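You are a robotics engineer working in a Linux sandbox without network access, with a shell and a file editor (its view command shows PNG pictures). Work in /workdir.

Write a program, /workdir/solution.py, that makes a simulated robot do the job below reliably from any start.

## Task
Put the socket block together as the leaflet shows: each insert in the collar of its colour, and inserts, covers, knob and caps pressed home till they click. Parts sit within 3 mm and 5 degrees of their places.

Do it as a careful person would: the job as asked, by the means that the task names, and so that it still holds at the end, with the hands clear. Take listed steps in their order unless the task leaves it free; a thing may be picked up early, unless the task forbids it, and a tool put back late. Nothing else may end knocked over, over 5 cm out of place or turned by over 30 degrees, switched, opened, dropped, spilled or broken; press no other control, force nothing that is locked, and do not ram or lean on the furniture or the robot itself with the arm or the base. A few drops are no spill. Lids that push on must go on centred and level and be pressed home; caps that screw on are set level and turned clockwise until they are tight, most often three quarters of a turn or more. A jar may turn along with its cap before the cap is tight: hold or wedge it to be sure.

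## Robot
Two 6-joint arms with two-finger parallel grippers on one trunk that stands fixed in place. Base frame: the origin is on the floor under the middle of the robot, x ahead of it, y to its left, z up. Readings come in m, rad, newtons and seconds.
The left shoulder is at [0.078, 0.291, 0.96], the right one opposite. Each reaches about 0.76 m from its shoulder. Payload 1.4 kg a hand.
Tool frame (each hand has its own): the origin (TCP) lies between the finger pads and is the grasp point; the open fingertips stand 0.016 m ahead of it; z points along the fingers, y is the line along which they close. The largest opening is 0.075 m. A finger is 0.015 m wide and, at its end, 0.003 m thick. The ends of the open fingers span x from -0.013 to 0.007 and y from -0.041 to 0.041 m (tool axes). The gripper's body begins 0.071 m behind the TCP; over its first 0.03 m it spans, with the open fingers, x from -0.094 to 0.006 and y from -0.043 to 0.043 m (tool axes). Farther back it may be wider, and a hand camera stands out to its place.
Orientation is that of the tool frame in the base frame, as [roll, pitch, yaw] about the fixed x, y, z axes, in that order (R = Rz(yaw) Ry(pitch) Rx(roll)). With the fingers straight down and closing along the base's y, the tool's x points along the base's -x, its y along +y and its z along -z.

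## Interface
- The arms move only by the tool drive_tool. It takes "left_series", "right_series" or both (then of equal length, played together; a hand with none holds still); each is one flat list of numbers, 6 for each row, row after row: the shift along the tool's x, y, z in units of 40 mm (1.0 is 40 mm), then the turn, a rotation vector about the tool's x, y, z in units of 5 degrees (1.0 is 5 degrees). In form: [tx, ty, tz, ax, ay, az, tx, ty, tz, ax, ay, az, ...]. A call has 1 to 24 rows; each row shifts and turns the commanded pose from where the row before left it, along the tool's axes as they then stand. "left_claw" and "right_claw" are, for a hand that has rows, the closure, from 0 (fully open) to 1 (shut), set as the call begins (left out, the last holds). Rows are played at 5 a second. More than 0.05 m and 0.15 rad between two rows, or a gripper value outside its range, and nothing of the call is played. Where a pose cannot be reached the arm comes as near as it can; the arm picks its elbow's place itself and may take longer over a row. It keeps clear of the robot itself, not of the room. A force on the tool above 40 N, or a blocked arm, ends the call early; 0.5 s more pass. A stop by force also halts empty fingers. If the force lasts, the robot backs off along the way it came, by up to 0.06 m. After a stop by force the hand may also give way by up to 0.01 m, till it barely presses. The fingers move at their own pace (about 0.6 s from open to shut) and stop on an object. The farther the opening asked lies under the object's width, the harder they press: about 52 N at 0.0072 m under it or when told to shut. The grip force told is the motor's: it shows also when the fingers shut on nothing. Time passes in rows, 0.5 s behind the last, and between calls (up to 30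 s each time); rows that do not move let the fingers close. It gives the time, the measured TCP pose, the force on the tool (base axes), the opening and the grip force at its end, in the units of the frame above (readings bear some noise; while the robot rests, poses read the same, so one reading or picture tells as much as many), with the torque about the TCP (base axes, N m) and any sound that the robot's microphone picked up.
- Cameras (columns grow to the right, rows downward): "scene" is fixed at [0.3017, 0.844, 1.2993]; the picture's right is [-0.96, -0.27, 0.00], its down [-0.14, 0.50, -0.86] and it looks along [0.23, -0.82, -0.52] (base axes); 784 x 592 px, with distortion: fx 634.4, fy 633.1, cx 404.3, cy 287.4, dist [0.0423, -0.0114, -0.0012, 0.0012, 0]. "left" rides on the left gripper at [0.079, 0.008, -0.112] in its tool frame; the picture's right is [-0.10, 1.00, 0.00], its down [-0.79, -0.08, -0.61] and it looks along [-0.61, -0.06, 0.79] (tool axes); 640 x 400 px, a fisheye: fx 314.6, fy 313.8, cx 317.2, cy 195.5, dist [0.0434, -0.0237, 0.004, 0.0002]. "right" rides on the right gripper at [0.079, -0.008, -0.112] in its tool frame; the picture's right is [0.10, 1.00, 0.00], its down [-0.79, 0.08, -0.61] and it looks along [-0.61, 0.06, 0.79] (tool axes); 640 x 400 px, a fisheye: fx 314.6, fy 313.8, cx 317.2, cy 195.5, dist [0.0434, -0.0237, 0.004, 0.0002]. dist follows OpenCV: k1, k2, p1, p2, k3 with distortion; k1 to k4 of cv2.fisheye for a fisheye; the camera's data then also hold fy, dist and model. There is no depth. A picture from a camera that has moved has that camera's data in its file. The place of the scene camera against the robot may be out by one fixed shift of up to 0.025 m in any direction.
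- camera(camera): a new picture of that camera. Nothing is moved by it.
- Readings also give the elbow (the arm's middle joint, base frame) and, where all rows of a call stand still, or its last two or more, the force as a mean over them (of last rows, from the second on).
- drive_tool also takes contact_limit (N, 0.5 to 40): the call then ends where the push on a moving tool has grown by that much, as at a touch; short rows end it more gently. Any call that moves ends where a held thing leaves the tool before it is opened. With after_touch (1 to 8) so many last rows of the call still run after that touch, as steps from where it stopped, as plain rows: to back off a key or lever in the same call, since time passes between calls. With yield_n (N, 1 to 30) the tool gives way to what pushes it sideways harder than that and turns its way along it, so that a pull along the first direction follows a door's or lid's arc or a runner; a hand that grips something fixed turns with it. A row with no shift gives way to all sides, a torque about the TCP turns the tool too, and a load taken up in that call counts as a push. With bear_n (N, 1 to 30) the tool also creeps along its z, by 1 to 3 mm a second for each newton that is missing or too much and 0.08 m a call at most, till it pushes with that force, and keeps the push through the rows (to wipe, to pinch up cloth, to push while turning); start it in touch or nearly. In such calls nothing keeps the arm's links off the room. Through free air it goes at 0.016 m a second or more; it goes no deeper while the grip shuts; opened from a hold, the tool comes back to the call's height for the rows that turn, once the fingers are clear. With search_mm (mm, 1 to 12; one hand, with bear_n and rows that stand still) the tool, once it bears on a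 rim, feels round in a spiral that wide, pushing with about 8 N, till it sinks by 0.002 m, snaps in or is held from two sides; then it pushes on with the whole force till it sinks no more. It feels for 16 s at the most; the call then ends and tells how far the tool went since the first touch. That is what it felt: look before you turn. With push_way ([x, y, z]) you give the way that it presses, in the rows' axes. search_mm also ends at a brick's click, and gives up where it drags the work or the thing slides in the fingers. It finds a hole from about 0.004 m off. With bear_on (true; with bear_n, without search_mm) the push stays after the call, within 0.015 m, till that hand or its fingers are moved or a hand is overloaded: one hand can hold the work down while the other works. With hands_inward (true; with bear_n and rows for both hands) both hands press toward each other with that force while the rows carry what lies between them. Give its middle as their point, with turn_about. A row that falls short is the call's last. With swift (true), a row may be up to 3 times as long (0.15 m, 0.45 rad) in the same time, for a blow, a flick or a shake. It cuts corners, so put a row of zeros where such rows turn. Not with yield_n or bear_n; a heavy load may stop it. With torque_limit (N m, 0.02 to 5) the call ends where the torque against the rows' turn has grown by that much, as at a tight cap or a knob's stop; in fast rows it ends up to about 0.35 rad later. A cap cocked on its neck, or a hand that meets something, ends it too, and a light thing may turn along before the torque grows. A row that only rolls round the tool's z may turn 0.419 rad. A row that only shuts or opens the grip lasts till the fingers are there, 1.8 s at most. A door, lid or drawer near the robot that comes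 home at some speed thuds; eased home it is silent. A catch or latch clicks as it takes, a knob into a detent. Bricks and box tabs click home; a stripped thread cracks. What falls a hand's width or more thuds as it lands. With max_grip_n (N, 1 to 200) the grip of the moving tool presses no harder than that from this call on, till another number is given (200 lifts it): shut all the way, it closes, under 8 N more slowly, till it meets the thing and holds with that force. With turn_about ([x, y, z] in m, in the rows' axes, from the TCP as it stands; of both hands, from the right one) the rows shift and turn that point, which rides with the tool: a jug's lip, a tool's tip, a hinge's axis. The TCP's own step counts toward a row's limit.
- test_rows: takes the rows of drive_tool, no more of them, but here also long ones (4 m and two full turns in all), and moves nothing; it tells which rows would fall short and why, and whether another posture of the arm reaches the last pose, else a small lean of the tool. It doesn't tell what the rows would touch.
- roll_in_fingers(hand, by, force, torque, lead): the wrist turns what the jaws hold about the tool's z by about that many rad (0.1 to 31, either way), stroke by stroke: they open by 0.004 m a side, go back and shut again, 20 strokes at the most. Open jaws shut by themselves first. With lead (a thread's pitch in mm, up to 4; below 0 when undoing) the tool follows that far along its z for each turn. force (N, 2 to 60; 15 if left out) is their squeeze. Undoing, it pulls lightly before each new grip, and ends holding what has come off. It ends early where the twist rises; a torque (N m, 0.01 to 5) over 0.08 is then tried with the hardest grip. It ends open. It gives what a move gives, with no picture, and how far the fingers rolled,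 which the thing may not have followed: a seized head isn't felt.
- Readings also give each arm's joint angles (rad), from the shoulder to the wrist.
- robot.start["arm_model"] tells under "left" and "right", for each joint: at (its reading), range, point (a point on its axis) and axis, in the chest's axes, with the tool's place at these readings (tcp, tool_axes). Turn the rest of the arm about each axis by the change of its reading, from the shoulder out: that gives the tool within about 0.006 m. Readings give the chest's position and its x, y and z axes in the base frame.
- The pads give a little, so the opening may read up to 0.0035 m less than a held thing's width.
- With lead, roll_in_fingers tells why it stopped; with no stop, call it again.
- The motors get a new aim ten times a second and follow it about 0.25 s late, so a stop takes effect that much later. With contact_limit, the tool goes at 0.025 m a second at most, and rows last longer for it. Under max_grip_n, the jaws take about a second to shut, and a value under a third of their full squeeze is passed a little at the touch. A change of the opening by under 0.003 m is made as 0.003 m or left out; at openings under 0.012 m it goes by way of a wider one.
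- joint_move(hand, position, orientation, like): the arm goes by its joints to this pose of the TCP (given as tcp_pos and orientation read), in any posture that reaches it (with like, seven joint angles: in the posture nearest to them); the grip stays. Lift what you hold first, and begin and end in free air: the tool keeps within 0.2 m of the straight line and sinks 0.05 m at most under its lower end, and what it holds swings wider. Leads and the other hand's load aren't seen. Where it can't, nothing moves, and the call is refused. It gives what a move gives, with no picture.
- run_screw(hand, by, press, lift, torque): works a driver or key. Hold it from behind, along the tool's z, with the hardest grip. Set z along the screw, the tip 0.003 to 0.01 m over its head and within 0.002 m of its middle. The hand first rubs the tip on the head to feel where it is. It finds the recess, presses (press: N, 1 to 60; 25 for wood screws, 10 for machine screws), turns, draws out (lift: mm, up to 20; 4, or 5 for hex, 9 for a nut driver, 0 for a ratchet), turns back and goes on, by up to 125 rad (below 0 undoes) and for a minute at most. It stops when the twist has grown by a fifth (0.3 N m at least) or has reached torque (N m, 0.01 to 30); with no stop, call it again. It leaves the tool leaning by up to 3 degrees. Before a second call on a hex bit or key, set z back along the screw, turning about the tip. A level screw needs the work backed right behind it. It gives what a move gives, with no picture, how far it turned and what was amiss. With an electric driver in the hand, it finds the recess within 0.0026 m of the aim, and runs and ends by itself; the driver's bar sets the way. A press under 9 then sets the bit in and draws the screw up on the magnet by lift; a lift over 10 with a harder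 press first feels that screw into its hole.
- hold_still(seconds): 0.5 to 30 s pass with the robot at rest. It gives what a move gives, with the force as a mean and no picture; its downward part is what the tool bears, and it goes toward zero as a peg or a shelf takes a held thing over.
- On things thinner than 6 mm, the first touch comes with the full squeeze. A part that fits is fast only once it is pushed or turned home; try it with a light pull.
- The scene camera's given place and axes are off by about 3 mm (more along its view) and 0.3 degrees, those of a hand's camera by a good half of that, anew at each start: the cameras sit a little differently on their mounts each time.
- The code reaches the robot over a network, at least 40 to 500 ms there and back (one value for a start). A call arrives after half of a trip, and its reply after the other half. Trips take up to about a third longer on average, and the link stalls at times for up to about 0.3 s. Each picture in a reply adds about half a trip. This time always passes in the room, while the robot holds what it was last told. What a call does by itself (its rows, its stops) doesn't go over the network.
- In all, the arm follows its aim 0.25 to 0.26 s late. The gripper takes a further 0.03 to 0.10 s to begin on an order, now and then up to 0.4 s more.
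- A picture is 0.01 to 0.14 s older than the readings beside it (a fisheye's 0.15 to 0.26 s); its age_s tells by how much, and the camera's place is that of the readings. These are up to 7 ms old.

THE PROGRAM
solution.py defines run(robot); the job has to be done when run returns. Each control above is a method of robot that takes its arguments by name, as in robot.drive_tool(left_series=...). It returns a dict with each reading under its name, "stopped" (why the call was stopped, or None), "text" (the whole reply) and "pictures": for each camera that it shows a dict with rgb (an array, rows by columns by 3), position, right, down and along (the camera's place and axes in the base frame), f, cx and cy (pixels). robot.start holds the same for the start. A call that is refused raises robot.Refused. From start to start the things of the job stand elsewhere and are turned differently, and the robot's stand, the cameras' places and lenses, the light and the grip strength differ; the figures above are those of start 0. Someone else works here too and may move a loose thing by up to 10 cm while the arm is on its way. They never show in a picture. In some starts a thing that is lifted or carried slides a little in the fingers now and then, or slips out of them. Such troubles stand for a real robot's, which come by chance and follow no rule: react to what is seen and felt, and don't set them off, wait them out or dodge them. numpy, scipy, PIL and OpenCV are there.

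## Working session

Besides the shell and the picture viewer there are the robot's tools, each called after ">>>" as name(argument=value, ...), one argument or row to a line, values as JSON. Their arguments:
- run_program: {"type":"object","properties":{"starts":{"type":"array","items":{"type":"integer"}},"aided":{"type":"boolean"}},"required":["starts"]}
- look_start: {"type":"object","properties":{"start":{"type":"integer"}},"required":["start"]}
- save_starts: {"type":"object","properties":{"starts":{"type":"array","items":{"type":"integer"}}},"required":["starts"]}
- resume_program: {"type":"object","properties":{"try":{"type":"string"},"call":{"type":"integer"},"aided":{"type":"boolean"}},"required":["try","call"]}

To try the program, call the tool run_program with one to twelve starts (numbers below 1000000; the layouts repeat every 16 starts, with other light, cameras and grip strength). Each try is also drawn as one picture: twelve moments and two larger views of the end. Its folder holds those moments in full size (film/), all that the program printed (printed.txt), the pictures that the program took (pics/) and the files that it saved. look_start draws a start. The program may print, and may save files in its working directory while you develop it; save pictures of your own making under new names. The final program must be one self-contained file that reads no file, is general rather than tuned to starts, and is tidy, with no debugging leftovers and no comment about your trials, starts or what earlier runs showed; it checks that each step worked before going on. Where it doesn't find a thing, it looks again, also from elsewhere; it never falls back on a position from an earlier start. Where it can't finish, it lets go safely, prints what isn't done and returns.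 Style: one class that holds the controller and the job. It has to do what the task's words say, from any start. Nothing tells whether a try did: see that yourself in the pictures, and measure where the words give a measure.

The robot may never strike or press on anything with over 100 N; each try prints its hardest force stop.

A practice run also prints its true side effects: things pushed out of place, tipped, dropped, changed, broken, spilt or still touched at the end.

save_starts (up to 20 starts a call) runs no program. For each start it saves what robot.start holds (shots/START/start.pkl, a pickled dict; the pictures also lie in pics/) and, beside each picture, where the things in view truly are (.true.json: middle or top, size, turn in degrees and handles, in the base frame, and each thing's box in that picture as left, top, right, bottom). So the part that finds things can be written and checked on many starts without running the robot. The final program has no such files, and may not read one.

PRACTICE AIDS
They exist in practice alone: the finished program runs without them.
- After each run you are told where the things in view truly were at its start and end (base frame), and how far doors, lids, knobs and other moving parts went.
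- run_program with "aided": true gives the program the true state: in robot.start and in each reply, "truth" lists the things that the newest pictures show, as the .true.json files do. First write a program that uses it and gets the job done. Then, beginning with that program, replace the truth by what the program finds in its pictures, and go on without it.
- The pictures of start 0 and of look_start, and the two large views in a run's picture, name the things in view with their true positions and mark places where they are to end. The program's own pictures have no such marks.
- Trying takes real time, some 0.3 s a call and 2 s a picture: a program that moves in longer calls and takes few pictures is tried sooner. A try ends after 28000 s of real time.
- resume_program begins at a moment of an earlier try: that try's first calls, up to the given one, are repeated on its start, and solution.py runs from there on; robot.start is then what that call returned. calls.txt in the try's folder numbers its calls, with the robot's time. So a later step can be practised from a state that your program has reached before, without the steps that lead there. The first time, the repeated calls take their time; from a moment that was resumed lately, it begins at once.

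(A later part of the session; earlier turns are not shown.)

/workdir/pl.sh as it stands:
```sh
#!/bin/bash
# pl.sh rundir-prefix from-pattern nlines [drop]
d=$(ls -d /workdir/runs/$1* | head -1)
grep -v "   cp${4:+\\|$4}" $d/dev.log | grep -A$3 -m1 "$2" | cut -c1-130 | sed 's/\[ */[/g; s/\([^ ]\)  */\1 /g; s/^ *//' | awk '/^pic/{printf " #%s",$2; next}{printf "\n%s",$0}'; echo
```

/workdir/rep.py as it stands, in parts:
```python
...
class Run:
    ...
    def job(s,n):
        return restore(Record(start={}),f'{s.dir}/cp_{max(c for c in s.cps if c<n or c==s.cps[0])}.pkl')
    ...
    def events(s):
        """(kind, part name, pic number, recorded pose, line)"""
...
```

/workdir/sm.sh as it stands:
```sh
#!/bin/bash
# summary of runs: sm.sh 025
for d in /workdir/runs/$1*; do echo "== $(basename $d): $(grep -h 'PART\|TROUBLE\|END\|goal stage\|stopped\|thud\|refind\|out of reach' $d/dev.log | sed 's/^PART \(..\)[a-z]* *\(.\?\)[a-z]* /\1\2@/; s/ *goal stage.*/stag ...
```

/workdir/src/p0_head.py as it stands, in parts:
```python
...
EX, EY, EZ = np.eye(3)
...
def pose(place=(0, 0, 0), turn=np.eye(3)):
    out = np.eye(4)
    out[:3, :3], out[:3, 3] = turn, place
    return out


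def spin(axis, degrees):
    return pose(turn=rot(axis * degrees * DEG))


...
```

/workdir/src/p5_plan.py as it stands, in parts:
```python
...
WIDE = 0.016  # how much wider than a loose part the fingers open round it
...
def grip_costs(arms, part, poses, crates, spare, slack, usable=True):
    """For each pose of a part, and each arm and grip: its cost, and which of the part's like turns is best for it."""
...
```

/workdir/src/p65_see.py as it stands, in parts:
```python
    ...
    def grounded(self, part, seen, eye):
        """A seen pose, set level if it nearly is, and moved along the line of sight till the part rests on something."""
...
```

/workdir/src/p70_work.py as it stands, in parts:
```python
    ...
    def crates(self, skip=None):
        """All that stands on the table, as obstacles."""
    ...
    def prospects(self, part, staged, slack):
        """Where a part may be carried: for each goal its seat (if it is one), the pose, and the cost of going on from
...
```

>>> run_program(
  starts=[48,49,50,51,52,53,54,55,56,57,58,59],
  aided=true,
)

```text
start 48: the program ran to its end; ended at 917 s after 484 calls; force stops 0; side effects: none; picture: runs/037_start48/film.png
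truly, at the start (base frame, m): wall box middle [0.596, 0.132, 0.777], turned -98.0 degrees; cover frame middle [0.564, 0.362, 0.765], turned -8.0 degrees; switch insert middle [0.521, 0.243, 0.773], turned -98.0 degrees; socket insert middle [0.38, 0.081, 0.773], turned 39.0 degrees; timer insert middle [0.383, -0.1, 0.768], turned -52.0 degrees; switch cover middle [0.452, 0.175, 0.76], turned 153.0 degrees; socket cover middle [0.4, 0.275, 0.762], turned -139.0 degrees; timer cover middle [0.499, -0.197, 0.752], turned -166.0 degrees; timer knob middle [0.601, -0.093, 0.76], turned -136.0 degrees; blanking cap middle [0.622, -0.183, 0.751], turned -112.0 degrees; blanking cap middle [0.413, -0.042, 0.763], turned 59.0 degrees; brown parts board middle [0.525, 0.157, 0.751], turned -98.0 degrees
truly, at the end (base frame, m): wall box middle [0.596, 0.132, 0.777], turned -98.0 degrees; cover frame middle [0.595, 0.133, 0.802], turned -98.0 degrees; switch cover middle [0.605, 0.203, 0.814], turned 82.0 degrees; socket cover middle [0.595, 0.132, 0.817], turned -98.0 degrees; timer cover middle [0.586, 0.062, 0.818], turned 82.0 degrees; timer knob middle [0.586, 0.062, 0.829], turned -178.0 degrees; blanking cap middle [0.613, 0.26, 0.8], turned 177.0 degrees; blanking cap middle [0.578, 0.005, 0.8], turned 101.0 degrees; tart middle [0.616, 0.533, 0.754], turned 147.0 degrees; brown parts board middle [0.524, 0.157, 0.751], turned -98.0 degrees

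start 49: the program ran to its end; ended at 886 s after 466 calls; force stops 0; side effects: none; picture: runs/037_start49/film.png
truly, at the start (base frame, m): wall box middle [0.611, 0.056, 0.777], turned -89.0 degrees; cover frame middle [0.545, 0.278, 0.765], turned 1.0 degrees; switch insert middle [0.514, 0.133, 0.773], turned -68.0 degrees; socket insert middle [0.357, -0.03, 0.76], turned -106.0 degrees; timer insert middle [0.465, -0.035, 0.773], turned 115.0 degrees; switch cover middle [0.415, 0.076, 0.76], turned 48.0 degrees; socket cover middle [0.437, 0.158, 0.762], turned -89.0 degrees; timer cover middle [0.439, -0.21, 0.759], turned -135.0 degrees; timer knob middle [0.554, -0.232, 0.748], turned -115.0 degrees; blanking cap middle [0.525, -0.045, 0.763], turned -171.0 degrees; blanking cap middle [0.64, -0.154, 0.763], turned -61.0 degrees; brown parts board middle [0.536, 0.07, 0.751], turned -89.0 degrees
truly, at the end (base frame, m): wall box middle [0.609, 0.056, 0.777], turned -89.0 degrees; cover frame middle [0.608, 0.055, 0.802], turned -89.0 degrees; switch cover middle [0.608, 0.127, 0.814], turned 91.0 degrees; socket cover middle [0.609, 0.056, 0.817], turned -89.0 degrees; timer cover middle [0.61, -0.015, 0.818], turned -89.0 degrees; timer knob middle [0.61, -0.015, 0.829], turned -113.0 degrees; blanking cap middle [0.608, 0.185, 0.801], turned 147.0 degrees; blanking cap middle [0.61, -0.073, 0.8], turned -54.0 degrees; tart middle [0.616, 0.483, 0.754], turned 147.0 degrees; tart middle [0.616, 0.566, 0.754], turned 90.0 degrees

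start 50: the program ran to its end; ended at 981 s after 471 calls; force stops 0; side effects: none; picture: runs/037_start50/film.png
truly, at the start (base frame, m): wall box middle [0.58, -0.054, 0.777], turned -88.0 degrees; cover frame middle [0.488, 0.211, 0.765], turned -1.0 degrees; switch insert middle [0.428, 0.105, 0.773], turned 114.0 degrees; socket insert middle [0.382, -0.278, 0.761], turned 149.0 degrees; timer insert middle [0.427, 0.304, 0.761], turned -161.0 degrees; switch cover middle [0.376, 0.004, 0.76], turned -91.0 degrees; socket cover middle [0.331, 0.121, 0.762], turned 104.0 degrees; timer cover middle [0.337, -0.087, 0.764], turned -113.0 degrees; timer knob middle [0.434, 0.01, 0.76], turned -6.0 degrees; blanking cap middle [0.485, -0.23, 0.763], turned 59.0 degrees; blanking cap middle [0.29, -0.204, 0.751], turned -75.0 degrees; brown parts board middle [0.474, 0.003, 0.751], turned -91.0 degrees; tart middle [0.566, 0.433, 0.754], turned 147.0 degrees
truly, at the end (base frame, m): wall box middle [0.58, -0.054, 0.777], turned -88.0 degrees; cover frame middle [0.58, -0.054, 0.802], turned 93.0 degrees; switch cover middle [0.577, 0.017, 0.814], turned -87.0 degrees; socket cover middle [0.58, -0.055, 0.817], turned 92.0 degrees; timer cover middle [0.583, -0.125, 0.818], turned 92.0 degrees; timer knob middle [0.583, -0.125, 0.829], turned -30.0 degrees; blanking cap middle [0.585, -0.183, 0.8], turned 119.0 degrees; blanking cap middle [0.575, 0.075, 0.801], turned 81.0 degrees; tart middle [0.566, 0.433, 0.754], turned 147.0 degrees; tart middle [0.65, 0.433, 0.754], turned -99.0 degrees; tart middle [0.65, 0.516, 0.754], turned -156.0 degrees; baking tray middle [0.65, 0.474, 0.744], turned 90.0 degrees
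truly, parts that move: pizza box left front ear turns from 90 (shut) to 0 (open) degrees: -0 at the start, -0 to -0 on the way, -0 at the end

start 51: the program ran to its end; ended at 909 s after 467 calls; force stops 0; side effects: none; picture: runs/037_start51/film.png
truly, at the start (base frame, m): wall box middle [0.642, -0.029, 0.777], turned -78.0 degrees; cover frame middle [0.492, 0.247, 0.765], turned 7.0 degrees; switch insert middle [0.48, 0.122, 0.773], turned -83.0 degrees; socket insert middle [0.345, -0.183, 0.76], turned 104.0 degrees; timer insert middle [0.386, -0.086, 0.773], turned 123.0 degrees; switch cover middle [0.395, 0.005, 0.76], turned 49.0 degrees; socket cover middle [0.361, 0.103, 0.762], turned 6.0 degrees; timer cover middle [0.536, -0.338, 0.752], turned 160.0 degrees; timer knob middle [0.438, -0.22, 0.76], turned -163.0 degrees; blanking cap middle [0.466, -0.111, 0.763], turned -8.0 degrees; blanking cap middle [0.487, -0.029, 0.763], turned -120.0 degrees; brown parts board middle [0.505, 0.039, 0.751], turned -83.0 degrees
truly, at the end (base frame, m): wall box middle [0.643, -0.029, 0.776], turned -78.0 degrees; cover frame middle [0.645, -0.028, 0.801], turned 102.0 degrees; switch cover middle [0.632, 0.041, 0.813], turned 102.0 degrees; socket cover middle [0.647, -0.029, 0.815], turned -78.0 degrees; timer cover middle [0.661, -0.098, 0.816], turned 102.0 degrees; timer knob middle [0.662, -0.098, 0.827], turned -180.0 degrees; blanking cap middle [0.618, 0.097, 0.799], turned -44.0 degrees; blanking cap middle [0.671, -0.155, 0.797], turned -77.0 degrees; tart middle [0.616, 0.466, 0.754], turned 90.0 degrees; tart middle [0.616, 0.383, 0.754], turned 147.0 degrees; pizza box left front ear middle [0.581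, 0.614, 0.741], turned to -0.0 degrees (shut 90.0, open 0.0)
truly, parts that move: pizza box left front ear turns from 90 (shut) to 0 (open) degrees: -0 at the start, -0 to -0 on the way, -0 at the end

start 52: the program ran to its end; ended at 923 s after 434 calls; force stops 0; side effects: none; picture: runs/037_start52/film.png
truly, at the start (base frame, m): wall box middle [0.484, 0.095, 0.777], turned -90.0 degrees; cover frame middle [0.422, 0.318, 0.765], turned 0.0 degrees; switch insert middle [0.391, 0.405, 0.761], turned 64.0 degrees; socket insert middle [0.306, -0.187, 0.76], turned 164.0 degrees; timer insert middle [0.257, 0.29, 0.77], turned 12.0 degrees; switch cover middle [0.334, 0.117, 0.76], turned -117.0 degrees; socket cover middle [0.382, 0.215, 0.762], turned -115.0 degrees; timer cover middle [0.259, 0.008, 0.761], turned -70.0 degrees; timer knob middle [0.442, -0.166, 0.748], turned 118.0 degrees; blanking cap middle [0.234, -0.063, 0.751], turned 169.0 degrees; blanking cap middle [0.37, -0.026, 0.763], turned -67.0 degrees; brown parts board middle [0.41, 0.11, 0.751], turned -90.0 degrees; tart middle [0.516, 0.533, 0.754], turned 147.0 degrees; tart middle [0.6, 0.532, 0.754], turned -99.0 degrees
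truly, at the end (base frame, m): wall box middle [0.483, 0.095, 0.777], turned -90.0 degrees; cover frame middle [0.483, 0.095, 0.802], turned -90.0 degrees; switch cover middle [0.484, 0.166, 0.814], turned -90.0 degrees; socket cover middle [0.484, 0.095, 0.817], turned -90.0 degrees; timer cover middle [0.483, 0.024, 0.818], turned -90.0 degrees; timer knob middle [0.483, 0.024, 0.829], turned 62.0 degrees; blanking cap middle [0.483, -0.034, 0.801], turned 57.0 degrees; blanking cap middle [0.484, 0.224, 0.8], turned 171.0 degrees; tart middle [0.516, 0.533, 0.754], turned 147.0 degrees; tart middle [0.6, 0.532, 0.754], turned -99.0 degrees; baking tray middle [0.6, 0.574, 0.744], turned 90.0 degrees; brown parts board middle [0.41, 0.11, 0.751], turned -90.0 degrees

start 53: the program ran to its end; ended at 794 s after 394 calls; force stops 0; side effects: none; picture: runs/037_start53/film.png
truly, at the start (base frame, m): wall box middle [0.518, 0.13, 0.777], turned -84.0 degrees; cover frame middle [0.434, 0.346, 0.765], turned 6.0 degrees; switch insert middle [0.419, 0.141, 0.773], turned -127.0 degrees; socket insert middle [0.437, 0.052, 0.773], turned -84.0 degrees; timer insert middle [0.426, -0.173, 0.761], turned 38.0 degrees; switch cover middle [0.355, -0.141, 0.756], turned -61.0 degrees; socket cover middle [0.324, 0.215, 0.762], turned -108.0 degrees; timer cover middle [0.315, -0.034, 0.763], turned -121.0 degrees; timer knob middle [0.402, -0.038, 0.76], turned 96.0 degrees; blanking cap middle [0.597, -0.074, 0.763], turned -86.0 degrees; blanking cap middle [0.524, -0.191, 0.751], turned 4.0 degrees; brown parts board middle [0.443, 0.138, 0.751], turned -84.0 degrees
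truly, at the end (base frame, m): wall box middle [0.518, 0.131, 0.777], turned -84.0 degrees; cover frame middle [0.518, 0.131, 0.802], turned -84.0 degrees; switch cover middle [0.511, 0.201, 0.814], turned -84.0 degrees; socket cover middle [0.518, 0.13, 0.817], turned -85.0 degrees; timer cover middle [0.525, 0.06, 0.818], turned -84.0 degrees; timer knob middle [0.525, 0.06, 0.829], turned 126.0 degrees; blanking cap middle [0.505, 0.259, 0.801], turned 158.0 degrees; blanking cap middle [0.531, 0.002, 0.801], turned 68.0 degrees; tart middle [0.566, 0.533, 0.754], turned 147.0 degrees; tart middle [0.566, 0.616, 0.754], turned 90.0 degrees; brown parts board middle [0.443, 0.138, 0.751], turned -84.0 degrees; tart middle [0.65, 0.532, 0.754], turned -99.0 degrees

start 54: the program ran to its end; ended at 841 s after 435 calls; force stops 0; side effects: none; picture: runs/037_start54/film.png
truly, at the start (base frame, m): wall box middle [0.538, 0.011, 0.777], turned -85.0 degrees; cover frame middle [0.456, 0.227, 0.765], turned 5.0 degrees; switch insert middle [0.425, 0.119, 0.773], turned -79.0 degrees; socket insert middle [0.41, -0.215, 0.773], turned -111.0 degrees; timer insert middle [0.54, -0.323, 0.761], turned -170.0 degrees; switch cover middle [0.351, 0.022, 0.76], turned -85.0 degrees; socket cover middle [0.325, 0.121, 0.762], turned 7.0 degrees; timer cover middle [0.345, -0.076, 0.764], turned -18.0 degrees; timer knob middle [0.336, -0.248, 0.755], turned -74.0 degrees; blanking cap middle [0.453, -0.009, 0.763], turned 76.0 degrees; blanking cap middle [0.412, -0.345, 0.751], turned -76.0 degrees; brown parts board middle [0.463, 0.019, 0.751], turned -85.0 degrees
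truly, at the end (base frame, m): wall box middle [0.538, 0.011, 0.777], turned -85.0 degrees; cover frame middle [0.538, 0.011, 0.802], turned 95.0 degrees; switch cover middle [0.531, 0.082, 0.814], turned -85.0 degrees; socket cover middle [0.538, 0.011, 0.817], turned 95.0 degrees; timer cover middle [0.544, -0.06, 0.818], turned -85.0 degrees; timer knob middle [0.544, -0.06, 0.829], turned 157.0 degrees; blanking cap middle [0.526, 0.139, 0.8], turned 0.0 degrees; blanking cap middle [0.549, -0.118, 0.8], turned 11.0 degrees; tart middle [0.566, 0.466, 0.754], turned 90.0 degrees; tart middle [0.566, 0.383, 0.754], turned 147.0 degrees; pizza box left front ear middle [0.531, 0.614, 0.741], turned to -0.0 degrees (shut 90.0, open 0.0); tart middle [0.65, 0.465, 0.754], turned -156.0 degrees; tart middle [0.65, 0.382, 0.754], turned -99.0 degrees; baking tray middle [0.65, 0.424, 0.744], turned 90.0 degrees; pizza box left side middle [0.531, 0.74, 0.741], turned to 0.0 degrees (shut 90.0, open 0.0)
truly, parts that move: pizza box left front ear turns from 90 (shut) to 0 (open) degrees: -0 at the start, -0 to -0 on the way, -0 at the end; pizza box left side turns from 90 (shut) to 0 (open) degrees: 0 at the start, 0 to 0 on the way, 0 at the end

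start 55: the program ran to its end; ended at 751 s after 259 calls; force stops 0; side effects: none; picture: runs/037_start55/film.png
truly, at the start (base frame, m): wall box middle [0.525, 0.043, 0.777], turned -94.0 degrees; cover frame middle [0.48, 0.271, 0.765], turned -4.0 degrees; switch insert middle [0.444, 0.15, 0.773], turned -94.0 degrees; socket insert middle [0.456, -0.216, 0.767], turned 55.0 degrees; timer insert middle [0.341, -0.127, 0.773], turned 92.0 degrees; switch cover middle [0.354, 0.072, 0.76], turned -94.0 degrees; socket cover middle [0.312, 0.216, 0.76], turned -31.0 degrees; timer cover middle [0.33, -0.031, 0.764], turned -165.0 degrees; timer knob middle [0.328, -0.197, 0.748], turned -120.0 degrees; blanking cap middle [0.437, -0.032, 0.763], turned -4.0 degrees; blanking cap middle [0.396, -0.081, 0.763], turned 22.0 degrees; brown parts board middle [0.452, 0.064, 0.751], turned -94.0 degrees
truly, at the end (base frame, m): wall box middle [0.524, 0.043, 0.777], turned -94.0 degrees; cover frame middle [0.528, 0.043, 0.805], turned -95.0 degrees; switch insert middle [0.53, 0.114, 0.792], turned -94.0 degrees; socket insert middle [0.524, 0.043, 0.793], turned 86.0 degrees; timer insert middle [0.519, -0.028, 0.793], turned 86.0 degrees; switch cover middle [0.354, 0.072, 0.76], turned -94.0 degrees; socket cover middle [0.311, 0.216, 0.76], turned -31.0 degrees; timer cover middle [0.33, -0.031, 0.764], turned -165.0 degrees; timer knob middle [0.328, -0.197, 0.748], turned -120.0 degrees; blanking cap middle [0.437, -0.032, 0.763], turned -4.0 degrees; blanking cap middle [0.396, -0.081, 0.763], turned 22.0 degrees; tart middle [0.516, 0.483, 0.754], turned 147.0 degrees; tart middle [0.516, 0.566, 0.754], turned 90.0 degrees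; tart middle [0.6, 0.483, 0.754], turned -99.0 degrees; pizza box left front ear middle [0.481, 0.714, 0.741], turned to -0.0 degrees (shut 90.0, open 0.0); baking tray middle [0.6, 0.524, 0.744], turned 90.0 degrees
truly, parts that move: pizza box left front ear turns from 90 (shut) to 0 (open) degrees: -0 at the start, -0 to -0 on the way, -0 at the end
Stopped, as the box was not where it had been. Not put on: frame, socket cover, switch cover, timer cover, knob, cap, cap

start 56: the program ran to its end; ended at 864 s after 380 calls; force stops 0; side effects: none; picture: runs/037_start56/film.png
truly, at the start (base frame, m): wall box middle [0.572, -0.034, 0.777], turned -86.0 degrees; cover frame middle [0.496, 0.184, 0.765], turned 4.0 degrees; switch insert middle [0.462, 0.096, 0.773], turned -63.0 degrees; socket insert middle [0.582, -0.286, 0.768], turned 94.0 degrees; timer insert middle [0.426, -0.165, 0.773], turned -54.0 degrees; switch cover middle [0.445, -0.035, 0.76], turned 16.0 degrees; socket cover middle [0.394, 0.06, 0.762], turned -86.0 degrees; timer cover middle [0.421, -0.315, 0.758], turned -159.0 degrees; timer knob middle [0.368, -0.041, 0.76], turned 140.0 degrees; blanking cap middle [0.632, -0.229, 0.763], turned 90.0 degrees; blanking cap middle [0.522, -0.324, 0.751], turned 39.0 degrees; tart middle [0.616, 0.466, 0.754], turned 90.0 degrees; tart middle [0.616, 0.383, 0.754], turned 147.0 degrees; pizza box left front ear middle [0.581, 0.614, 0.741], turned to -0.0 degrees (shut 90.0, open 0.0)
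truly, at the end (base frame, m): wall box middle [0.571, -0.034, 0.777], turned -86.0 degrees; cover frame middle [0.571, -0.034, 0.802], turned 93.0 degrees; switch cover middle [0.567, 0.037, 0.814], turned 94.0 degrees; socket cover middle [0.571, -0.034, 0.817], turned -86.0 degrees; timer cover middle [0.576, -0.105, 0.818], turned -87.0 degrees; timer knob middle [0.576, -0.105, 0.829], turned 114.0 degrees; blanking cap middle [0.563, 0.094, 0.801], turned 90.0 degrees; blanking cap middle [0.579, -0.163, 0.8], turned 77.0 degrees; tart middle [0.616, 0.466, 0.754], turned 90.0 degrees; tart middle [0.616, 0.383, 0.754], turned 147.0 degrees; pizza box left front ear middle [0.581, 0.614, 0.741], turned to -0.0 degrees (shut 90.0, open 0.0)
truly, parts that move: pizza box left front ear turns from 90 (shut) to 0 (open) degrees: -0 at the start, -0 to -0 on the way, -0 at the end

start 57: the program ran to its end; ended at 1078 s after 566 calls; force stops 0; side effects: none; picture: runs/037_start57/film.png
truly, at the start (base frame, m): wall box middle [0.587, 0.112, 0.777], turned -91.0 degrees; cover frame middle [0.53, 0.336, 0.765], turned -1.0 degrees; switch insert middle [0.374, 0.025, 0.773], turned 114.0 degrees; socket insert middle [0.457, 0.09, 0.773], turned 121.0 degrees; timer insert middle [0.395, -0.227, 0.761], turned 12.0 degrees; switch cover middle [0.385, 0.119, 0.76], turned -97.0 degrees; socket cover middle [0.426, 0.245, 0.762], turned -118.0 degrees; timer cover middle [0.545, -0.232, 0.752], turned 156.0 degrees; timer knob middle [0.374, -0.068, 0.76], turned 17.0 degrees; blanking cap middle [0.616, -0.141, 0.751], turned -40.0 degrees; blanking cap middle [0.453, -0.237, 0.751], turned -78.0 degrees; brown parts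 board middle [0.513, 0.129, 0.751], turned -91.0 degrees
truly, at the end (base frame, m): wall box middle [0.586, 0.112, 0.777], turned -91.0 degrees; cover frame middle [0.586, 0.112, 0.802], turned -91.0 degrees; switch cover middle [0.588, 0.183, 0.814], turned -91.0 degrees; socket cover middle [0.586, 0.112, 0.817], turned -91.0 degrees; timer cover middle [0.584, 0.041, 0.818], turned 89.0 degrees; timer knob middle [0.584, 0.041, 0.829], turned 43.0 degrees; blanking cap middle [0.589, 0.241, 0.8], turned -166.0 degrees; blanking cap middle [0.583, -0.017, 0.801], turned -53.0 degrees; tart middle [0.616, 0.483, 0.754], turned 147.0 degrees; tart middle [0.616, 0.566, 0.754], turned 90.0 degrees

start 58: the program ran to its end; ended at 806 s after 398 calls; force stops 0; side effects: none; picture: runs/037_start58/film.png
truly, at the start (base frame, m): wall box middle [0.571, 0.039, 0.777], turned -83.0 degrees; cover frame middle [0.482, 0.253, 0.765], turned 7.0 degrees; switch insert middle [0.391, -0.095, 0.773], turned 177.0 degrees; socket insert middle [0.496, -0.084, 0.773], turned 4.0 degrees; timer insert middle [0.481, 0.043, 0.773], turned -83.0 degrees; switch cover middle [0.398, 0.032, 0.76], turned -83.0 degrees; socket cover middle [0.387, 0.122, 0.762], turned -83.0 degrees; timer cover middle [0.391, -0.171, 0.764], turned -41.0 degrees; timer knob middle [0.492, -0.308, 0.748], turned 18.0 degrees; blanking cap middle [0.644, -0.172, 0.763], turned 28.0 degrees; blanking cap middle [0.391, -0.026, 0.763], turned 82.0 degrees; brown parts board middle [0.496, 0.045, 0.751], turned -83.0 degrees
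truly, at the end (base frame, m): wall box middle [0.571, 0.039, 0.777], turned -83.0 degrees; cover frame middle [0.571, 0.039, 0.802], turned 97.0 degrees; switch cover middle [0.562, 0.11, 0.814], turned -83.0 degrees; socket cover middle [0.571, 0.039, 0.817], turned -83.0 degrees; timer cover middle [0.579, -0.031, 0.818], turned -83.0 degrees; timer knob middle [0.579, -0.031, 0.829], turned 58.0 degrees; blanking cap middle [0.587, -0.089, 0.801], turned 57.0 degrees; blanking cap middle [0.555, 0.167, 0.8], turned -32.0 degrees; tart middle [0.616, 0.433, 0.754], turned 147.0 degrees; tart middle [0.616, 0.516, 0.754], turned 90.0 degrees; pizza box left front ear middle [0.581, 0.664, 0.741], turned to -0.0 degrees (shut 90.0, open 0.0)
truly, parts that move: pizza box left front ear turns from 90 (shut) to 0 (open) degrees: -0 at the start, -0 to -0 on the way, -0 at the end

start 59: the program ran to its end; ended at 979 s after 424 calls; force stops 0; side effects: none; picture: runs/037_start59/film.png
truly, at the start (base frame, m): wall box middle [0.608, -0.078, 0.775], turned -87.0 degrees; cover frame middle [0.481, 0.23, 0.765], turned 0.0 degrees; switch insert middle [0.454, 0.107, 0.773], turned -90.0 degrees; socket insert middle [0.535, 0.13, 0.773], turned -37.0 degrees; timer insert middle [0.477, -0.129, 0.773], turned 30.0 degrees; switch cover middle [0.317, 0.03, 0.757], turned 99.0 degrees; socket cover middle [0.369, 0.138, 0.762], turned 170.0 degrees; timer cover middle [0.438, 0.013, 0.764], turned 89.0 degrees; timer knob middle [0.379, -0.283, 0.748], turned 26.0 degrees; blanking cap middle [0.478, -0.286, 0.751], turned 2.0 degrees; blanking cap middle [0.54, -0.286, 0.751], turned -96.0 degrees; tart middle [0.566, 0.433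, 0.754], turned 147.0 degrees; tart middle [0.566, 0.516, 0.754], turned 90.0 degrees; pizza box left front ear middle [0.531, 0.664, 0.741], turned to -0.0 degrees (shut 90.0, open 0.0); tart middle [0.65, 0.433, 0.754], turned -99.0 degrees; tart middle [0.65, 0.516, 0.754], turned -156.0 degrees
truly, at the end (base frame, m): wall box middle [0.608, -0.078, 0.775], turned -87.0 degrees; cover frame middle [0.611, -0.079, 0.8], turned 93.0 degrees; switch cover middle [0.609, -0.007, 0.812], turned 92.0 degrees; socket cover middle [0.613, -0.078, 0.814], turned 93.0 degrees; timer cover middle [0.616, -0.149, 0.815], turned 93.0 degrees; timer knob middle [0.617, -0.149, 0.826], turned 7.0 degrees; blanking cap middle [0.605, 0.051, 0.799], turned 89.0 degrees; blanking cap middle [0.617, -0.207, 0.796], turned -64.0 degrees; tart middle [0.566, 0.433, 0.754], turned 147.0 degrees; tart middle [0.566, 0.516, 0.754], turned 90.0 degrees; pizza box left front ear middle [0.531, 0.664, 0.741], turned to -0.0 degrees (shut 90.0, open 0.0); tart middle [0.65, 0.433, 0.754], turned -99.0 degrees; tart middle [0.65, 0.516, 0.754], turned -156.0 degrees; baking tray middle [0.65, 0.474, 0.744], turned 90.0 degrees
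truly, parts that move: pizza box left front ear turns from 90 (shut) to 0 (open) degrees: -0 at the start, -0 to -0 on the way, -0 at the end
```

```bash
cd /workdir; ./sm.sh 037; grep -c "CAMERA HEARD" runs/037*/dev.log | tr '\n' ' '; ./pl.sh 037_start55 "PART frame" 130 'land' | cut -c1-130 | head -90
```

```text
== 037_start48: soi@28 swi@67 tii@109 stage fr@167 soc@191 swc@227 tic@263 stage !it would not go in 319 stage 322 ['stopped in row 7 (left hand): the held thing left the tool; the  kn@364 ca@398 ca@430 stage END [] 484 916.8  
== 037_start49: soi@28 swi@66 tii@102 fr@138 MEND timer insert 3 2 173 ['stopped in row 9 (left hand): the arm was blocked (hand on somet MEND switch insert 3 2 MEND socket insert 4 2 soc@198 swc@234 tic@270 !it would not go in 306 stage kn@350 ca@384 ca@415 END [] 466 886.1  
== 037_start50: soi@28 swi@65 tii@102 stage fr@157 soc@184 swc@220 tic@257 !it would not go in 292 stage kn@336 ca@368 ca@399 stage stage END [] 471 981.0  
== 037_start51: soi@28 stage swi@82 tii@118 fr@154 !it has shifted in the fingers 168 stage soc@203 stage 268 ['heard: snap', 'stopped in row 9 (right hand): the arm was blocke swc@271 tic@308 MEND timer cover 6 1 kn@353 ca@402 ca@434 END [] 467 908.9  
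== 037_start52: soi@28 swi@65 tii@104 fr@140 soc@166 swc@203 tic@239 stage 251 ['stopped in row 22 (left hand): the held thing left the tool; the !it slipped out of the fingers 251 !it would not go in 287 kn@313 ca@346 ca@380 stage END [] 434 922.8  
== 037_start53: soi@28 swi@65 tii@102 fr@142 soc@166 swc@202 tic@238 kn@274 ca@306 ca@338 stage END [] 394 793.8  
== 037_start54: soi@28 swi@64 tii@102 fr@140 soc@166 swc@202 tic@239 !it would not go in 275 stage kn@319 !it was not where it had been 324 !the fingers missed it 338 ca@370 ca@402 END [] 435 841.0  
== 037_start55: soi@28 swi@65 tii@101 fr@137 !it does not sit in its place 162    refind box 0.59 [-2.6  4.5  0.4] !the box was not where it had been 173    refind box 0.61 [0.2 0.6 0.4] !the box was not where it had been 177 !the fingers do not get round it 186    refind box 0.37 [  0.0 -20.1  -0.0]    refind box 0.39 [  0.8 -26.0  -6.3]    refind box 0.42 [38.0 23.8 -7.0] !the box was not where it had been 194    refind box 0.37 [  0.2 -20.1   0.3]    refind box 0.46 [ 11.7 -65.6 -22.2]    refind box 0.42 [  2.4 -20.8  -2.3] !the box was not where it had been 202    refind box 0.36 [  0.4 -18.7  -0.7]    refind box 0.41 [-9.2 10.3  9.3]    refind box 0.42 [  2.5 -20.9  -2.5] !the box was not where it had been 210    refind box 0.36 [  0.4 -19.7   0.2]    refind box 0.4 [-4.6  5.0  4.4]    refind box 0.42 [  2.0 -20.7  -2.1] !the box was not where it had been 218    refind box 0.36 [  0.4 -20.3  -0.2]    refind box 0.4 [-4.5 59.4 10.8]    refind box 0.48 [-2.3 -7.7  0.3] !the box was not where it had been 226    refind box 0.36 [  0.4 -20.5  -0.0]    refind box 0.4 [-3.5  3.5  2.9]    refind box 0.43 [  3.0 -20.4  -2.1] !the box was not where it had been 234    refind box 0.36 [  0.6 -20.0  -0.1]    refind box 0.42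 [-9.0 11.6 10.2]    refind box 0.42 [  1.7 -20.6  -1.6] !the box was not where it had been 242    refind box 0.37 [  0.9 -20.7  -0.6]    refind box 0.42 [-8.8 10.8  9.6]    refind box 0.42 [  2.3 -20.6  -1.8] !the box was not where it had been 250    refind box 0.36 [  0.5 -20.3  -1.1]    refind box 0.41 [-5.1 59.9 11.0]    refind box 0.42 [  2.0 -20.6  -2.1] !the box was not where it had been 258 END ['frame', 'socket cover', 'switch cover', 'timer cover', 'knob', '  Stopped, as the box was not where it had been. Not put on: frame, socket cover, switch cover, timer cover, knob, cap, cap
== 037_start56: soi@28 swi@64 tii@101 fr@138 soc@163 swc@200 tic@237 MEND timer cover 6 1 kn@284 ca@316 ca@347 END [] 380 864.2  
== 037_start57: soi@28 swi@66 tii@102 fr@143 soc@167 swc@204 tic@241 stage 274 ['stopped in row 5 (left hand): the held thing left the tool; the  !it slipped out of the fingers 274 !it would not go in 317 stage kn@362 ca@395 ca@427 stage 440 ['stopped in row 5 (right hand): the held thing left the tool; the !it slipped out of the fingers 440 stage stage stage stage stage END [] 566 1077.9  
== 037_start58: soi@28 swi@64 tii@100 fr@137 soc@180 swc@216 tic@252 MEND timer cover 6 1 kn@298 ca@330 ca@364 END [] 398 805.6  
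== 037_start59: soi@28 swi@65 tii@111 fr@147 soc@174 swc@211 stage tic@267 kn@303 ca@335 ca@374 stage END [] 424 979.2  
runs/037_start48/dev.log:0 runs/037_start49/dev.log:0 runs/037_start50/dev.log:0 runs/037_start51/dev.log:0 runs/037_start52/dev.log:0 runs/037_start53/dev.log:0 runs/037_start54/dev.log:0 runs/037_start55/dev.log:0 runs/037_start56/dev.log:0 runs/037_start57/dev.log:0 runs/037_start58/dev.log:0 runs/037_start59/dev.log:0 
PART frame 137 #140
inspect 0.77 [2.1 -1.8 -0.5] tilt 1 True
truth [6.1 -3.2 -0.7] tilt 1 0 yaw -1
plan frame 0.09 0.16 0.44 0
arm left width 0.018000000000000002 lean 25 fitting True
see part 0.76 [-0.1 1.9 0.2] 0.5 #142
truth [6.0 -1.2 -0.5] tilt 0 0 yaw -1
see part 0.77 [-0.1 -0.2 0.3] 0.5 #144
truth [5.9 -1.4 -0.2] tilt 1 0 yaw -1
closed 16.8 18.000000000000004
see held 0.65 [-0.0 -0.2 -0.8] [0.2 0.8 -0.3] #148
truth [5.6 -1.2 -0.1] tilt 0 0 yaw -1
goal seat 0.33 [526.0 45.8 802.3]
see held 0.76 [0.6 0.3 -0.2] [0.1 -0.4 0.1] #150
truth [2.5 -4.2 1.4] tilt 1 1 yaw 0
see box 0.84 [1.2 -7.4 -2.4] [-0.2 -0.0 -0.2] #150
see held 0.83 [-0.0 0.0 0.0] [0.0 0.0 0.0] #152
truth [3.2 -4.5 1.2] tilt 1 1 yaw -1
see box 0.83 [0.3 0.2 -1.4] [0.2 0.1 -0.1] #152
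at [1.7 2.7 1.7] [0.7 -0.7 0.4]
at [1.5 2.5 1.5] [0.5 -0.6 0.3]
at [-1.5 3.0 -0.7] [0.4 0.2 -0.2]
see box 0.84 [-0.2 0.8 0.9] [-0.1 -0.0 0.1] #157
see held 0.83 [-0.1 -0.0 -0.8] [0.5 2.3 -0.0] #157
truth [3.4 -3.2 1.1] tilt 2 2 yaw 0
seat off [-0.4 2.9 3.1] [-2.0 0.0 -0.5]
press left 15 0.14
see box 0.59 [0.4 -0.3 1.5] [-0.2 -0.1 0.0]
wide [270.5 271.2 269.8] 0.59 [0.4 -0.3 1.5] [-0.2 -0.1 0.0] #162
sits 0.5 [-0.1 -0.0 3.2] #162
seat off [-0.1 -0.0 3.2] [-0.5 0.4 -0.1]
TROUBLE it does not sit in its place 162
see box 0.61 [0.6 1.6 0.0] [-0.3 -0.1 0.2]
wide [316.3 316.6 317.0] 0.61 [0.6 1.6 0.0] [-0.3 -0.1 0.2] #164
sits 0.55 [-0.1 0.1 3.6] #164
seat off [-0.1 0.1 3.6] [-0.7 0.2 -0.1] #164
inspect 0.66 [1.0 2.2 -0.8] tilt 3 True
truth [4.3 -2.2 1.9] tilt 3 3 yaw 0
found [('frame', 0.0)]
found [('frame', 0.0)]
see box 0.44 [3.6 0.6 2.1] [-0.2 0.4 -0.2]
wide [104.4 98.0 128.6] 0.44 [3.6 0.6 2.1] [-0.2 0.4 -0.2] #171
refind box 0.59 [-2.6 4.5 0.4]
TROUBLE the box was not where it had been 173
see box 0.46 [1.0 -1.3 0.4] [-0.2 0.0 0.3]
wide [98.0 117.2 93.0] 0.46 [3.6 12.8 -21.2] [-0.0 0.2 -0.2] #175
refind box 0.61 [0.2 0.6 0.4]
TROUBLE the box was not where it had been 177
see box 0.47 [1.3 -1.9 0.1] [-0.2 -0.1 -0.1]
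wide [100.3 100.3 127.5] 0.5 [11.1 7.6 -3.9] [-0.3 -8.0 -0.7] #179
sits 0.48 [-0.1 0.3 3.9] #179
seat off [-0.1 0.3 3.9] [-0.6 0.1 -0.1] #179
inspect 0.49 [-0.8 5.0 0.6] tilt 3 True
truth [2.4 0.7 3.2] tilt 3 3 yaw 0
plan frame 0.23 0.23 0.56 0.004
arm left width 0.018000000000000002 lean 35 fitting True
see part 0.79 [1.6 -4.6 -2.7] 2.8 #182
truth [4.1 -3.9 0.5] tilt 3 3 yaw 0
see part 0.76 [-0.3 -0.7 0.3] 0.2 #184
truth [3.7 -4.6 0.8] tilt 3 3 yaw 0
TROUBLE the fingers do not get round it 186
see box 0.31 [-2.1 -8.6 8.5] [-0.0 -0.1 0.8]
wide [8.7 9.4 94.3] 0.41 [-8.8 -10.2 8.3] [0.1 5.4 1.0] #188
refind box 0.37 [0.0 -20.1 -0.0]
refind box 0.39 [0.8 -26.0 -6.3]
refind box 0.42 [38.0 23.8 -7.0]
TROUBLE the box was not where it had been 194
see box 0.31 [-2.6 -7.9 9.2] [-0.1 0.1 0.8]
wide [4.6 6.5 97.2] 0.42 [-9.1 -10.5 8.7] [0.2 5.6 1.1] #196
refind box 0.37 [0.2 -20.1 0.3]
refind box 0.46 [11.7 -65.6 -22.2]
refind box 0.42 [2.4 -20.8 -2.3]
TROUBLE the box was not where it had been 202
see box 0.33 [-4.7 -6.3 11.5] [0.0 0.0 0.9]
wide [20.0 4.5 100.8] 0.42 [-9.0 -10.4 8.3] [0.2 5.5 1.0] #204
refind box 0.36 [0.4 -18.7 -0.7]
refind box 0.41 [-9.2 10.3 9.3]
refind box 0.42 [2.5 -20.9 -2.5]
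TROUBLE the box was not where it had been 210
see box 0.32 [-4.8 -6.7 11.5] [-0.1 0.0 1.0]
wide [11.7 7.7 93.7] 0.41 [-8.0 -11.0 7.6] [-0.3 4.6 0.5] #212
refind box 0.36 [0.4 -19.7 0.2]
refind box 0.4 [-4.6 5.0 4.4]
refind box 0.42 [2.0 -20.7 -2.1]
TROUBLE the box was not where it had been 218
see box 0.32 [-4.4 -6.5 11.2] [0.0 -0.1 1.0]
wide [13.5 12.2 95.7] 0.41 [-6.9 -12.1 6.7] [-0.7 4.0 0.0] #220
refind box 0.36 [0.4 -20.3 -0.2]
refind box 0.4 [-4.5 59.4 10.8]
```

```bash
cd /workdir && grep -h -B12 "left the tool" runs/037_start48/dev.log | grep -v "land\|cp" | cut -c1-250 | tail -9; grep -A8 "left the tool" runs/037_start48/dev.log | cut -c1-150 | tail -8; echo ======52; ./pl.sh 037_start52 "PART timer cover" 48 'land\|see box' | cut -c1-150; python3 - <<'E'
import re
for n in (48,52,57):
    t=open(f'/workdir/runs/037_start{n}/calls.txt').read().split('\n')
    for l in t:
        if 'left the tool' in l: print(n,l[:400])
print(t[273:276])
E
```

```text
   pic 318
      truth [2.6 0.3 0.7] tilt 0 0 yaw -89
   seat off [ 7.3 -2.9  8.1] [-0.4 -0.0 -2.0]
TROUBLE it would not go in 319
   goal stage 1.84 [448.6 198.2 752.0]
   see held 0.7 [-0.3  0.0  0.5] [-0.0  0.0 -0.0]
   pic 321
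      truth [ 1.9  0.6 -0.8] tilt 0 0 yaw 2
   call 322 ['stopped in row 7 (left hand): the held thing left the tool; the commanded pose is now the measured one']
   cp 326 t 612.7 cpu 104
   pic 328
   inspect 0.44 [ -3.5  -2.4 -15.8] tilt 0 False
      truth [ 2.2 -1.9 -3.4] tilt 0 0 yaw -89
plan timer cover 0.1 0.19 0.58 0
   arm left width 0.056 lean 35 fitting True
   see part 0.81 [ 1.4 -1.8 -1.3] 0.7
   pic 330
======52

PART timer cover 239 #241
inspect 0.58 [-1.1 -2.1 -0.9] tilt 16 True
truth [-1.0 -2.4 -0.3] tilt 16 16 yaw 1
plan timer cover 0.52 0.68 2.5 0
arm left width 0.056 lean 15 fitting True
see part 0.92 [1.8 2.5 -0.7] 0.7 #243
truth [0.8 0.1 -1.0] tilt 16 16 yaw -87
see part 0.91 [-0.1 -0.2 -0.1] 0.1 #245
truth [0.7 -0.2 -1.1] tilt 16 16 yaw -87
closed 55.4 56.0
see held 0.87 [-0.8 -0.0 -0.9] [0.1 0.2 -0.1] #250
truth [1.0 0.2 -0.4] tilt 16 16 yaw -88
goal stage 1.83 [348.9 202.0 752.0]
call 251 ['stopped in row 22 (left hand): the held thing left the tool; the commanded pose is now the measured one']
TROUBLE it slipped out of the fingers 251 #254
inspect 0.69 [-0.6 -1.9 -2.0] tilt 2 True
truth [-0.1 0.3 -1.6] tilt 2 0 yaw 90
plan timer cover 0.08 0.14 0.33 0
arm left width 0.056 lean 25 fitting True
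see part 0.86 [-0.6 -3.4 -2.0] 1.1 #256
truth [-1.1 -1.6 -2.0] tilt 1 0 yaw 90
see part 0.85 [0.9 1.5 0.4] 0.6 #258
truth [-0.1 -0.1 -1.6] tilt 1 0 yaw -90
closed 55.1 56.0
see held 0.8 [0.2 -0.1 -1.0] [0.1 -0.2 0.0] #263
truth [-0.7 -1.7 -0.5] tilt 1 0 yaw -90
goal seat 0.22 [483.6 23.5 808.1]
see held 0.81 [0.1 -0.0 -0.3] [0.1 0.4 0.0] #265
truth [-0.5 -1.6 0.6] tilt 0 1 yaw -89
wide [101.0 101.1 103.1] 0.58 [-0.5 -1.4 -0.2] [0.1 0.1 -0.2] #265
see held 0.81 [0.1 0.0 -0.2] [0.1 0.1 0.0] #267
truth [0.7 0.2 1.2] tilt 0 1 yaw -89 #267
at [2.0 3.2 2.2] [-3.8 3.2 0.1]
at [1.4 -0.2 0.2] [-0.2 -0.5 -0.4]
at [-3.5 -1.3 -0.7] [-0.3 0.9 0.7] #275
see held 0.81 [-0.4 -0.0 0.5] [0.0 -0.2 -0.1]
['274 505.4 s drive_tool', '275 506.3 s joint_move', '276 509.4 s drive_tool']
```

```bash
cd /workdir && for n in 48 52 57; do grep -h "left the tool" -B0 runs/037_start$n/dev.log | cut -c1-100; done; ./pl.sh 037_start57 "PART timer cover" 50 'land\|see box' | cut -c1-130 | sed -n '18,42p'; echo; ./pl.sh 037_start57 "PART cap 427" 220 'land\|see box\|see part\|truth' | cut -c1-130 | head -75; grep -A3 "   call 322" runs/037_start48/dev.log | head -3; sed -n '318,327p' runs/037_start48/calls.txt
```

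```text
   call 322 ['stopped in row 7 (left hand): the held thing left the tool; the commanded pose is now 
   call 251 ['stopped in row 22 (left hand): the held thing left the tool; the commanded pose is now
   call 274 ['stopped in row 5 (left hand): the held thing left the tool; the commanded pose is now 
--
   call 440 ['stopped in row 5 (right hand): the held thing left the tool; the commanded pose is now
truth [5.7 2.3 -2.4] tilt 0 0 yaw 90
plan timer cover 0.09 0.19 0.61 0
arm left width 0.056 lean 35 fitting True
see part 0.84 [1.6 -4.0 -0.7] 0.2 #265
truth [5.8 -3.4 -0.7] tilt 0 0 yaw -90
see part 0.79 [-0.9 -0.1 0.5] 0.3 #267
truth [4.9 -3.6 -0.2] tilt 0 0 yaw 90
closed 54.8 56.0
see held 0.6 [-0.5 -0.1 -1.0] [0.1 -0.3 -0.0] #273
truth [6.6 -3.0 0.9] tilt 1 1 yaw -89
goal seat 0.47 [591.0 39.7 808.1]
call 274 ['stopped in row 5 (left hand): the held thing left the tool; the commanded pose is now the measured one']
TROUBLE it slipped out of the fingers 274 #277
inspect 0.01 [-3.8 2.1 6.9] tilt 94 False
truth [48.5 -0.9 7.9] tilt 94 0 yaw -56
found [('timer cover', 0.56)] #284
inspect 0.65 [-5.7 10.9 -1.5] tilt 1 False
truth [2.4 4.9 -1.5] tilt 1 0 yaw -90
plan timer cover 0.09 0.19 0.61 0
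arm left width 0.056 lean 35 fitting True
see part 0.84 [1.9 -5.7 -0.9] 0.5 #287
truth [4.8 -2.3 -0.9] tilt 0 0 yaw -90
see part 0.78 [-0.1 -0.0 0.8] 0.3


PART cap 427 #429
inspect 0.57 [1.0 -1.4 0.7] tilt 1 True
plan cap 0.42 0.42 1.98 0
arm right width 0.0235 lean 45 fitting True #431 #433
closed 20.0 23.5
wide held 0.45 0.46
see held 0.45 [1.3 -0.0 0.7] [0.0 -0.0 -0.0] #437
goal stage 1.56 [413.8 1.7 752.0]
see held 0.52 [0.1 -0.0 0.0] [0.0 -0.0 0.0] #439
call 440 ['stopped in row 5 (right hand): the held thing left the tool; the commanded pose is now the measured one']
TROUBLE it slipped out of the fingers 440 #443
inspect 0.52 [0.8 31.9 -1.2] tilt 90 False
plan cap 0.38 0.38 3.0 0
arm left width 0.0235 lean 8 fitting False #446 #448
closed 20.3 23.5
see held 0.66 [-0.8 0.0 -0.5] [0.0 -0.2 -0.0] #452
goal stage 2.63 [423.4 7.2 764.0]
see held 0.55 [-0.1 0.0 -0.1] [0.0 -0.2 0.0] #454 #462
inspect 0.6 [-2.4 5.1 1.4] tilt 91 True
plan cap 0.32 0.32 2.94 0
arm left width 0.0235 lean 8 fitting False #464 #466
closed 20.0 23.5
see held 0.59 [-0.5 0.0 -0.3] [0.0 -0.1 -0.0] #470
goal stage 2.63 [423.4 7.2 764.0]
see held 0.59 [-0.0 0.0 -0.0] [-0.0 0.1 -0.0] #472 #480
inspect 0.62 [-0.9 -0.6 2.2] tilt 91 True
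plan cap 0.41 0.41 3.03 0
arm left width 0.0235 lean 10 fitting False #482 #484
closed 20.0 23.5
see held 0.61 [0.1 0.0 0.1] [0.0 -0.2 0.0] #488
goal stage 2.62 [423.4 7.2 764.0]
see held 0.58 [-0.0 0.0 -0.0] [0.0 -0.0 0.0] #490 #498
inspect 0.62 [-3.0 5.3 1.0] tilt 91 True
plan cap 0.32 0.32 2.94 0
arm left width 0.0235 lean 8 fitting False #500 #502
closed 20.0 23.5
see held 0.56 [0.5 0.1 0.3] [0.0 -0.1 0.0] #507
goal stage 2.62 [423.4 7.2 764.0]
see held 0.56 [0.0 0.1 0.0] [0.0 -0.1 0.0] #509 #517
inspect 0.6 [-1.1 -0.2 1.7] tilt 91 True
plan cap 0.38 0.38 3.0 0
arm left width 0.0235 lean 9 fitting False #519 #521
closed 20.0 23.5
see held 0.59 [-0.6 0.0 -0.4] [0.0 0.1 -0.0] #525
goal stage 2.63 [423.4 7.2 764.0]
see held 0.59 [-0.0 0.0 -0.0] [0.0 0.1 -0.0] #527 #535
inspect 0.6 [-0.8 0.1 2.6] tilt 91 True
plan cap 0.07 1.02 1.75 0
arm left width 0.0235 lean 35 fitting True #537 #539
closed 20.0 23.5
see held 0.67 [0.8 0.0 0.5] [-0.0 -0.1 0.0] #543
goal seat 0.67 [593.5 242.6 794.8]
see held 0.59 [0.0 0.0 0.0] [-0.0 0.1 0.0] #546 #546
see held 0.75 [0.0 -0.0 0.0] [-0.0 -0.0 0.0] #548 #548
at [-0.6 2.0 -0.3] [0.5 -0.1 -0.1]
at [-1.2 2.3 -1.4] [0.4 -0.0 -0.0]
at [-2.0 -1.5 -9.9] [-0.5 1.0 0.4] #553
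see held 0.76 [0.0 -0.0 0.0] [-0.0 -0.0 0.0] #553
seat off [-1.0 -1.4 1.1] [-0.3 0.8 0.3]
press left 14 0.1 #558
sits 0.81 [-0.0 0.0 1.0] #558
seat off [-0.0 0.0 1.0] [0.0 0.0 -0.0]
tip [0.0 2.5 -2.8] 8
call 563 ['heard: snap']
tip 14 [-0.6 1.5 -3.8] 9
END [] 566 1077.9
   call 322 ['stopped in row 7 (left hand): the held thing left the tool; the commanded pose is now the measured one']
   cp 326 t 612.7 cpu 104
   pic 328
318 594.0 s camera
319 596.3 s drive_tool
320 604.8 s drive_tool
321 604.9 s camera
322 607.5 s drive_tool
323 608.5 s drive_tool
324 610.1 s drive_tool
325 611.9 s drive_tool
326 612.7 s joint_move
327 615.5 s drive_tool
```

```bash
cd /workdir && ls runs/037_start57/cp_4[4-9]*; cat > x5.py <<'E'
from rep import *
R=Run('037_start57'); ev=[e for e in R.events() if e[2]>440 and e[0] in('inspect','see held')]
for k,p,n,P,l in ev[:12]: print(k,n,P[:3,3].round(3),'axis',P[:3,2].round(2),'x',P[:3,0].round(2))
J=R.job(462); part=J.parts[9]; P=[e for e in ev if e[2]==462][0][3]
print('goal pose',part.pose[:3,3],part.pose[:3,2])
for spin_ in (0,5,10,15,20,25):
    part.pose=J.grounded(part,P,np.array([.4,0,1.]))@spin(EZ,spin_)
    take,turns=grip_costs(J.arms,part,[part.pose],J.crates(part),WIDE,0)
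    d=take[0]+J.prospects(part,False,0)[1]; s=take[0]+J.prospects(part,True,0)[1]
    print(spin_,part.pose[2,0].round(2),d.min().round(2),s.min().round(2),take[0,s.argmin()].round(2))
G,_=J.prospects(part,True,0)
for seat,g,c in G:
    if c<2.6: print(g[:3,3].round(3),g[:3,2].round(2),round(c,2))
E
python3 x5.py
```

```text
runs/037_start57/cp_440.pkl
runs/037_start57/cp_452.pkl
runs/037_start57/cp_460.pkl
runs/037_start57/cp_470.pkl
runs/037_start57/cp_478.pkl
runs/037_start57/cp_488.pkl
runs/037_start57/cp_496.pkl
inspect 443 [0.41 0.01 0.76] axis [-0.14  0.99  0.01] x [0.92 0.13 0.37]
see held 452 [0.41 0.01 0.81] axis [-0.14  0.99  0.01] x [0.92 0.12 0.37]
see held 454 [0.43 0.01 0.79] axis [-0.87 -0.5  -0.01] x [-0.5   0.87 -0.01]
inspect 462 [0.42 0.01 0.77] axis [-0.86 -0.51 -0.01] x [-0.5   0.85 -0.14]
see held 470 [0.42 0.01 0.81] axis [-0.87 -0.5  -0.02] x [-0.49  0.86 -0.14]
see held 472 [0.42 0.01 0.79] axis [-0.87 -0.5   0.  ] x [-0.5   0.87 -0.01]
inspect 480 [0.42 0.01 0.77] axis [-0.86 -0.51 -0.02] x [-0.5   0.85 -0.17]
see held 488 [0.42 0.01 0.81] axis [-0.86 -0.51 -0.02] x [-0.5   0.85 -0.17]
see held 490 [0.42 0.01 0.79] axis [-0.87 -0.5   0.  ] x [-0.5   0.87 -0.01]
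inspect 498 [0.42 0.01 0.76] axis [-0.86 -0.5  -0.02] x [-0.5   0.86 -0.14]
see held 507 [0.42 0.01 0.81] axis [-0.86 -0.51 -0.01] x [-0.5   0.85 -0.15]
see held 509 [0.42 0.01 0.79] axis [-0.87 -0.5   0.  ] x [-0.5   0.87 -0.  ]
goal pose [0.43 0.01 0.76] [-0.87 -0.5   0.  ]
0 -0.14 inf 2.94 0.32
5 -0.23 inf inf inf
10 -0.31 inf inf inf
15 -0.39 inf 2.87 0.29
20 -0.47 1.77 1.77 1.03
25 -0.55 inf 2.74 0.12
[0.59 0.24 0.8 ] [-0.01 -0.    1.  ] 0.0
[ 0.41 -0.08  0.75] [0. 0. 1.] 1.37
[ 0.42 -0.07  0.76] [-0.87 -0.5   0.  ] 2.4
[0.44 0.2  0.75] [0. 0. 1.] 1.37
[0.41 0.   0.75] [0. 0. 1.] 1.37
[0.42 0.01 0.76] [-0.87 -0.5   0.  ] 2.55
[0.42 0.1  0.75] [0. 0. 1.] 1.37
[0.43 0.11 0.76] [-0.87 -0.5   0.  ] 2.57
```

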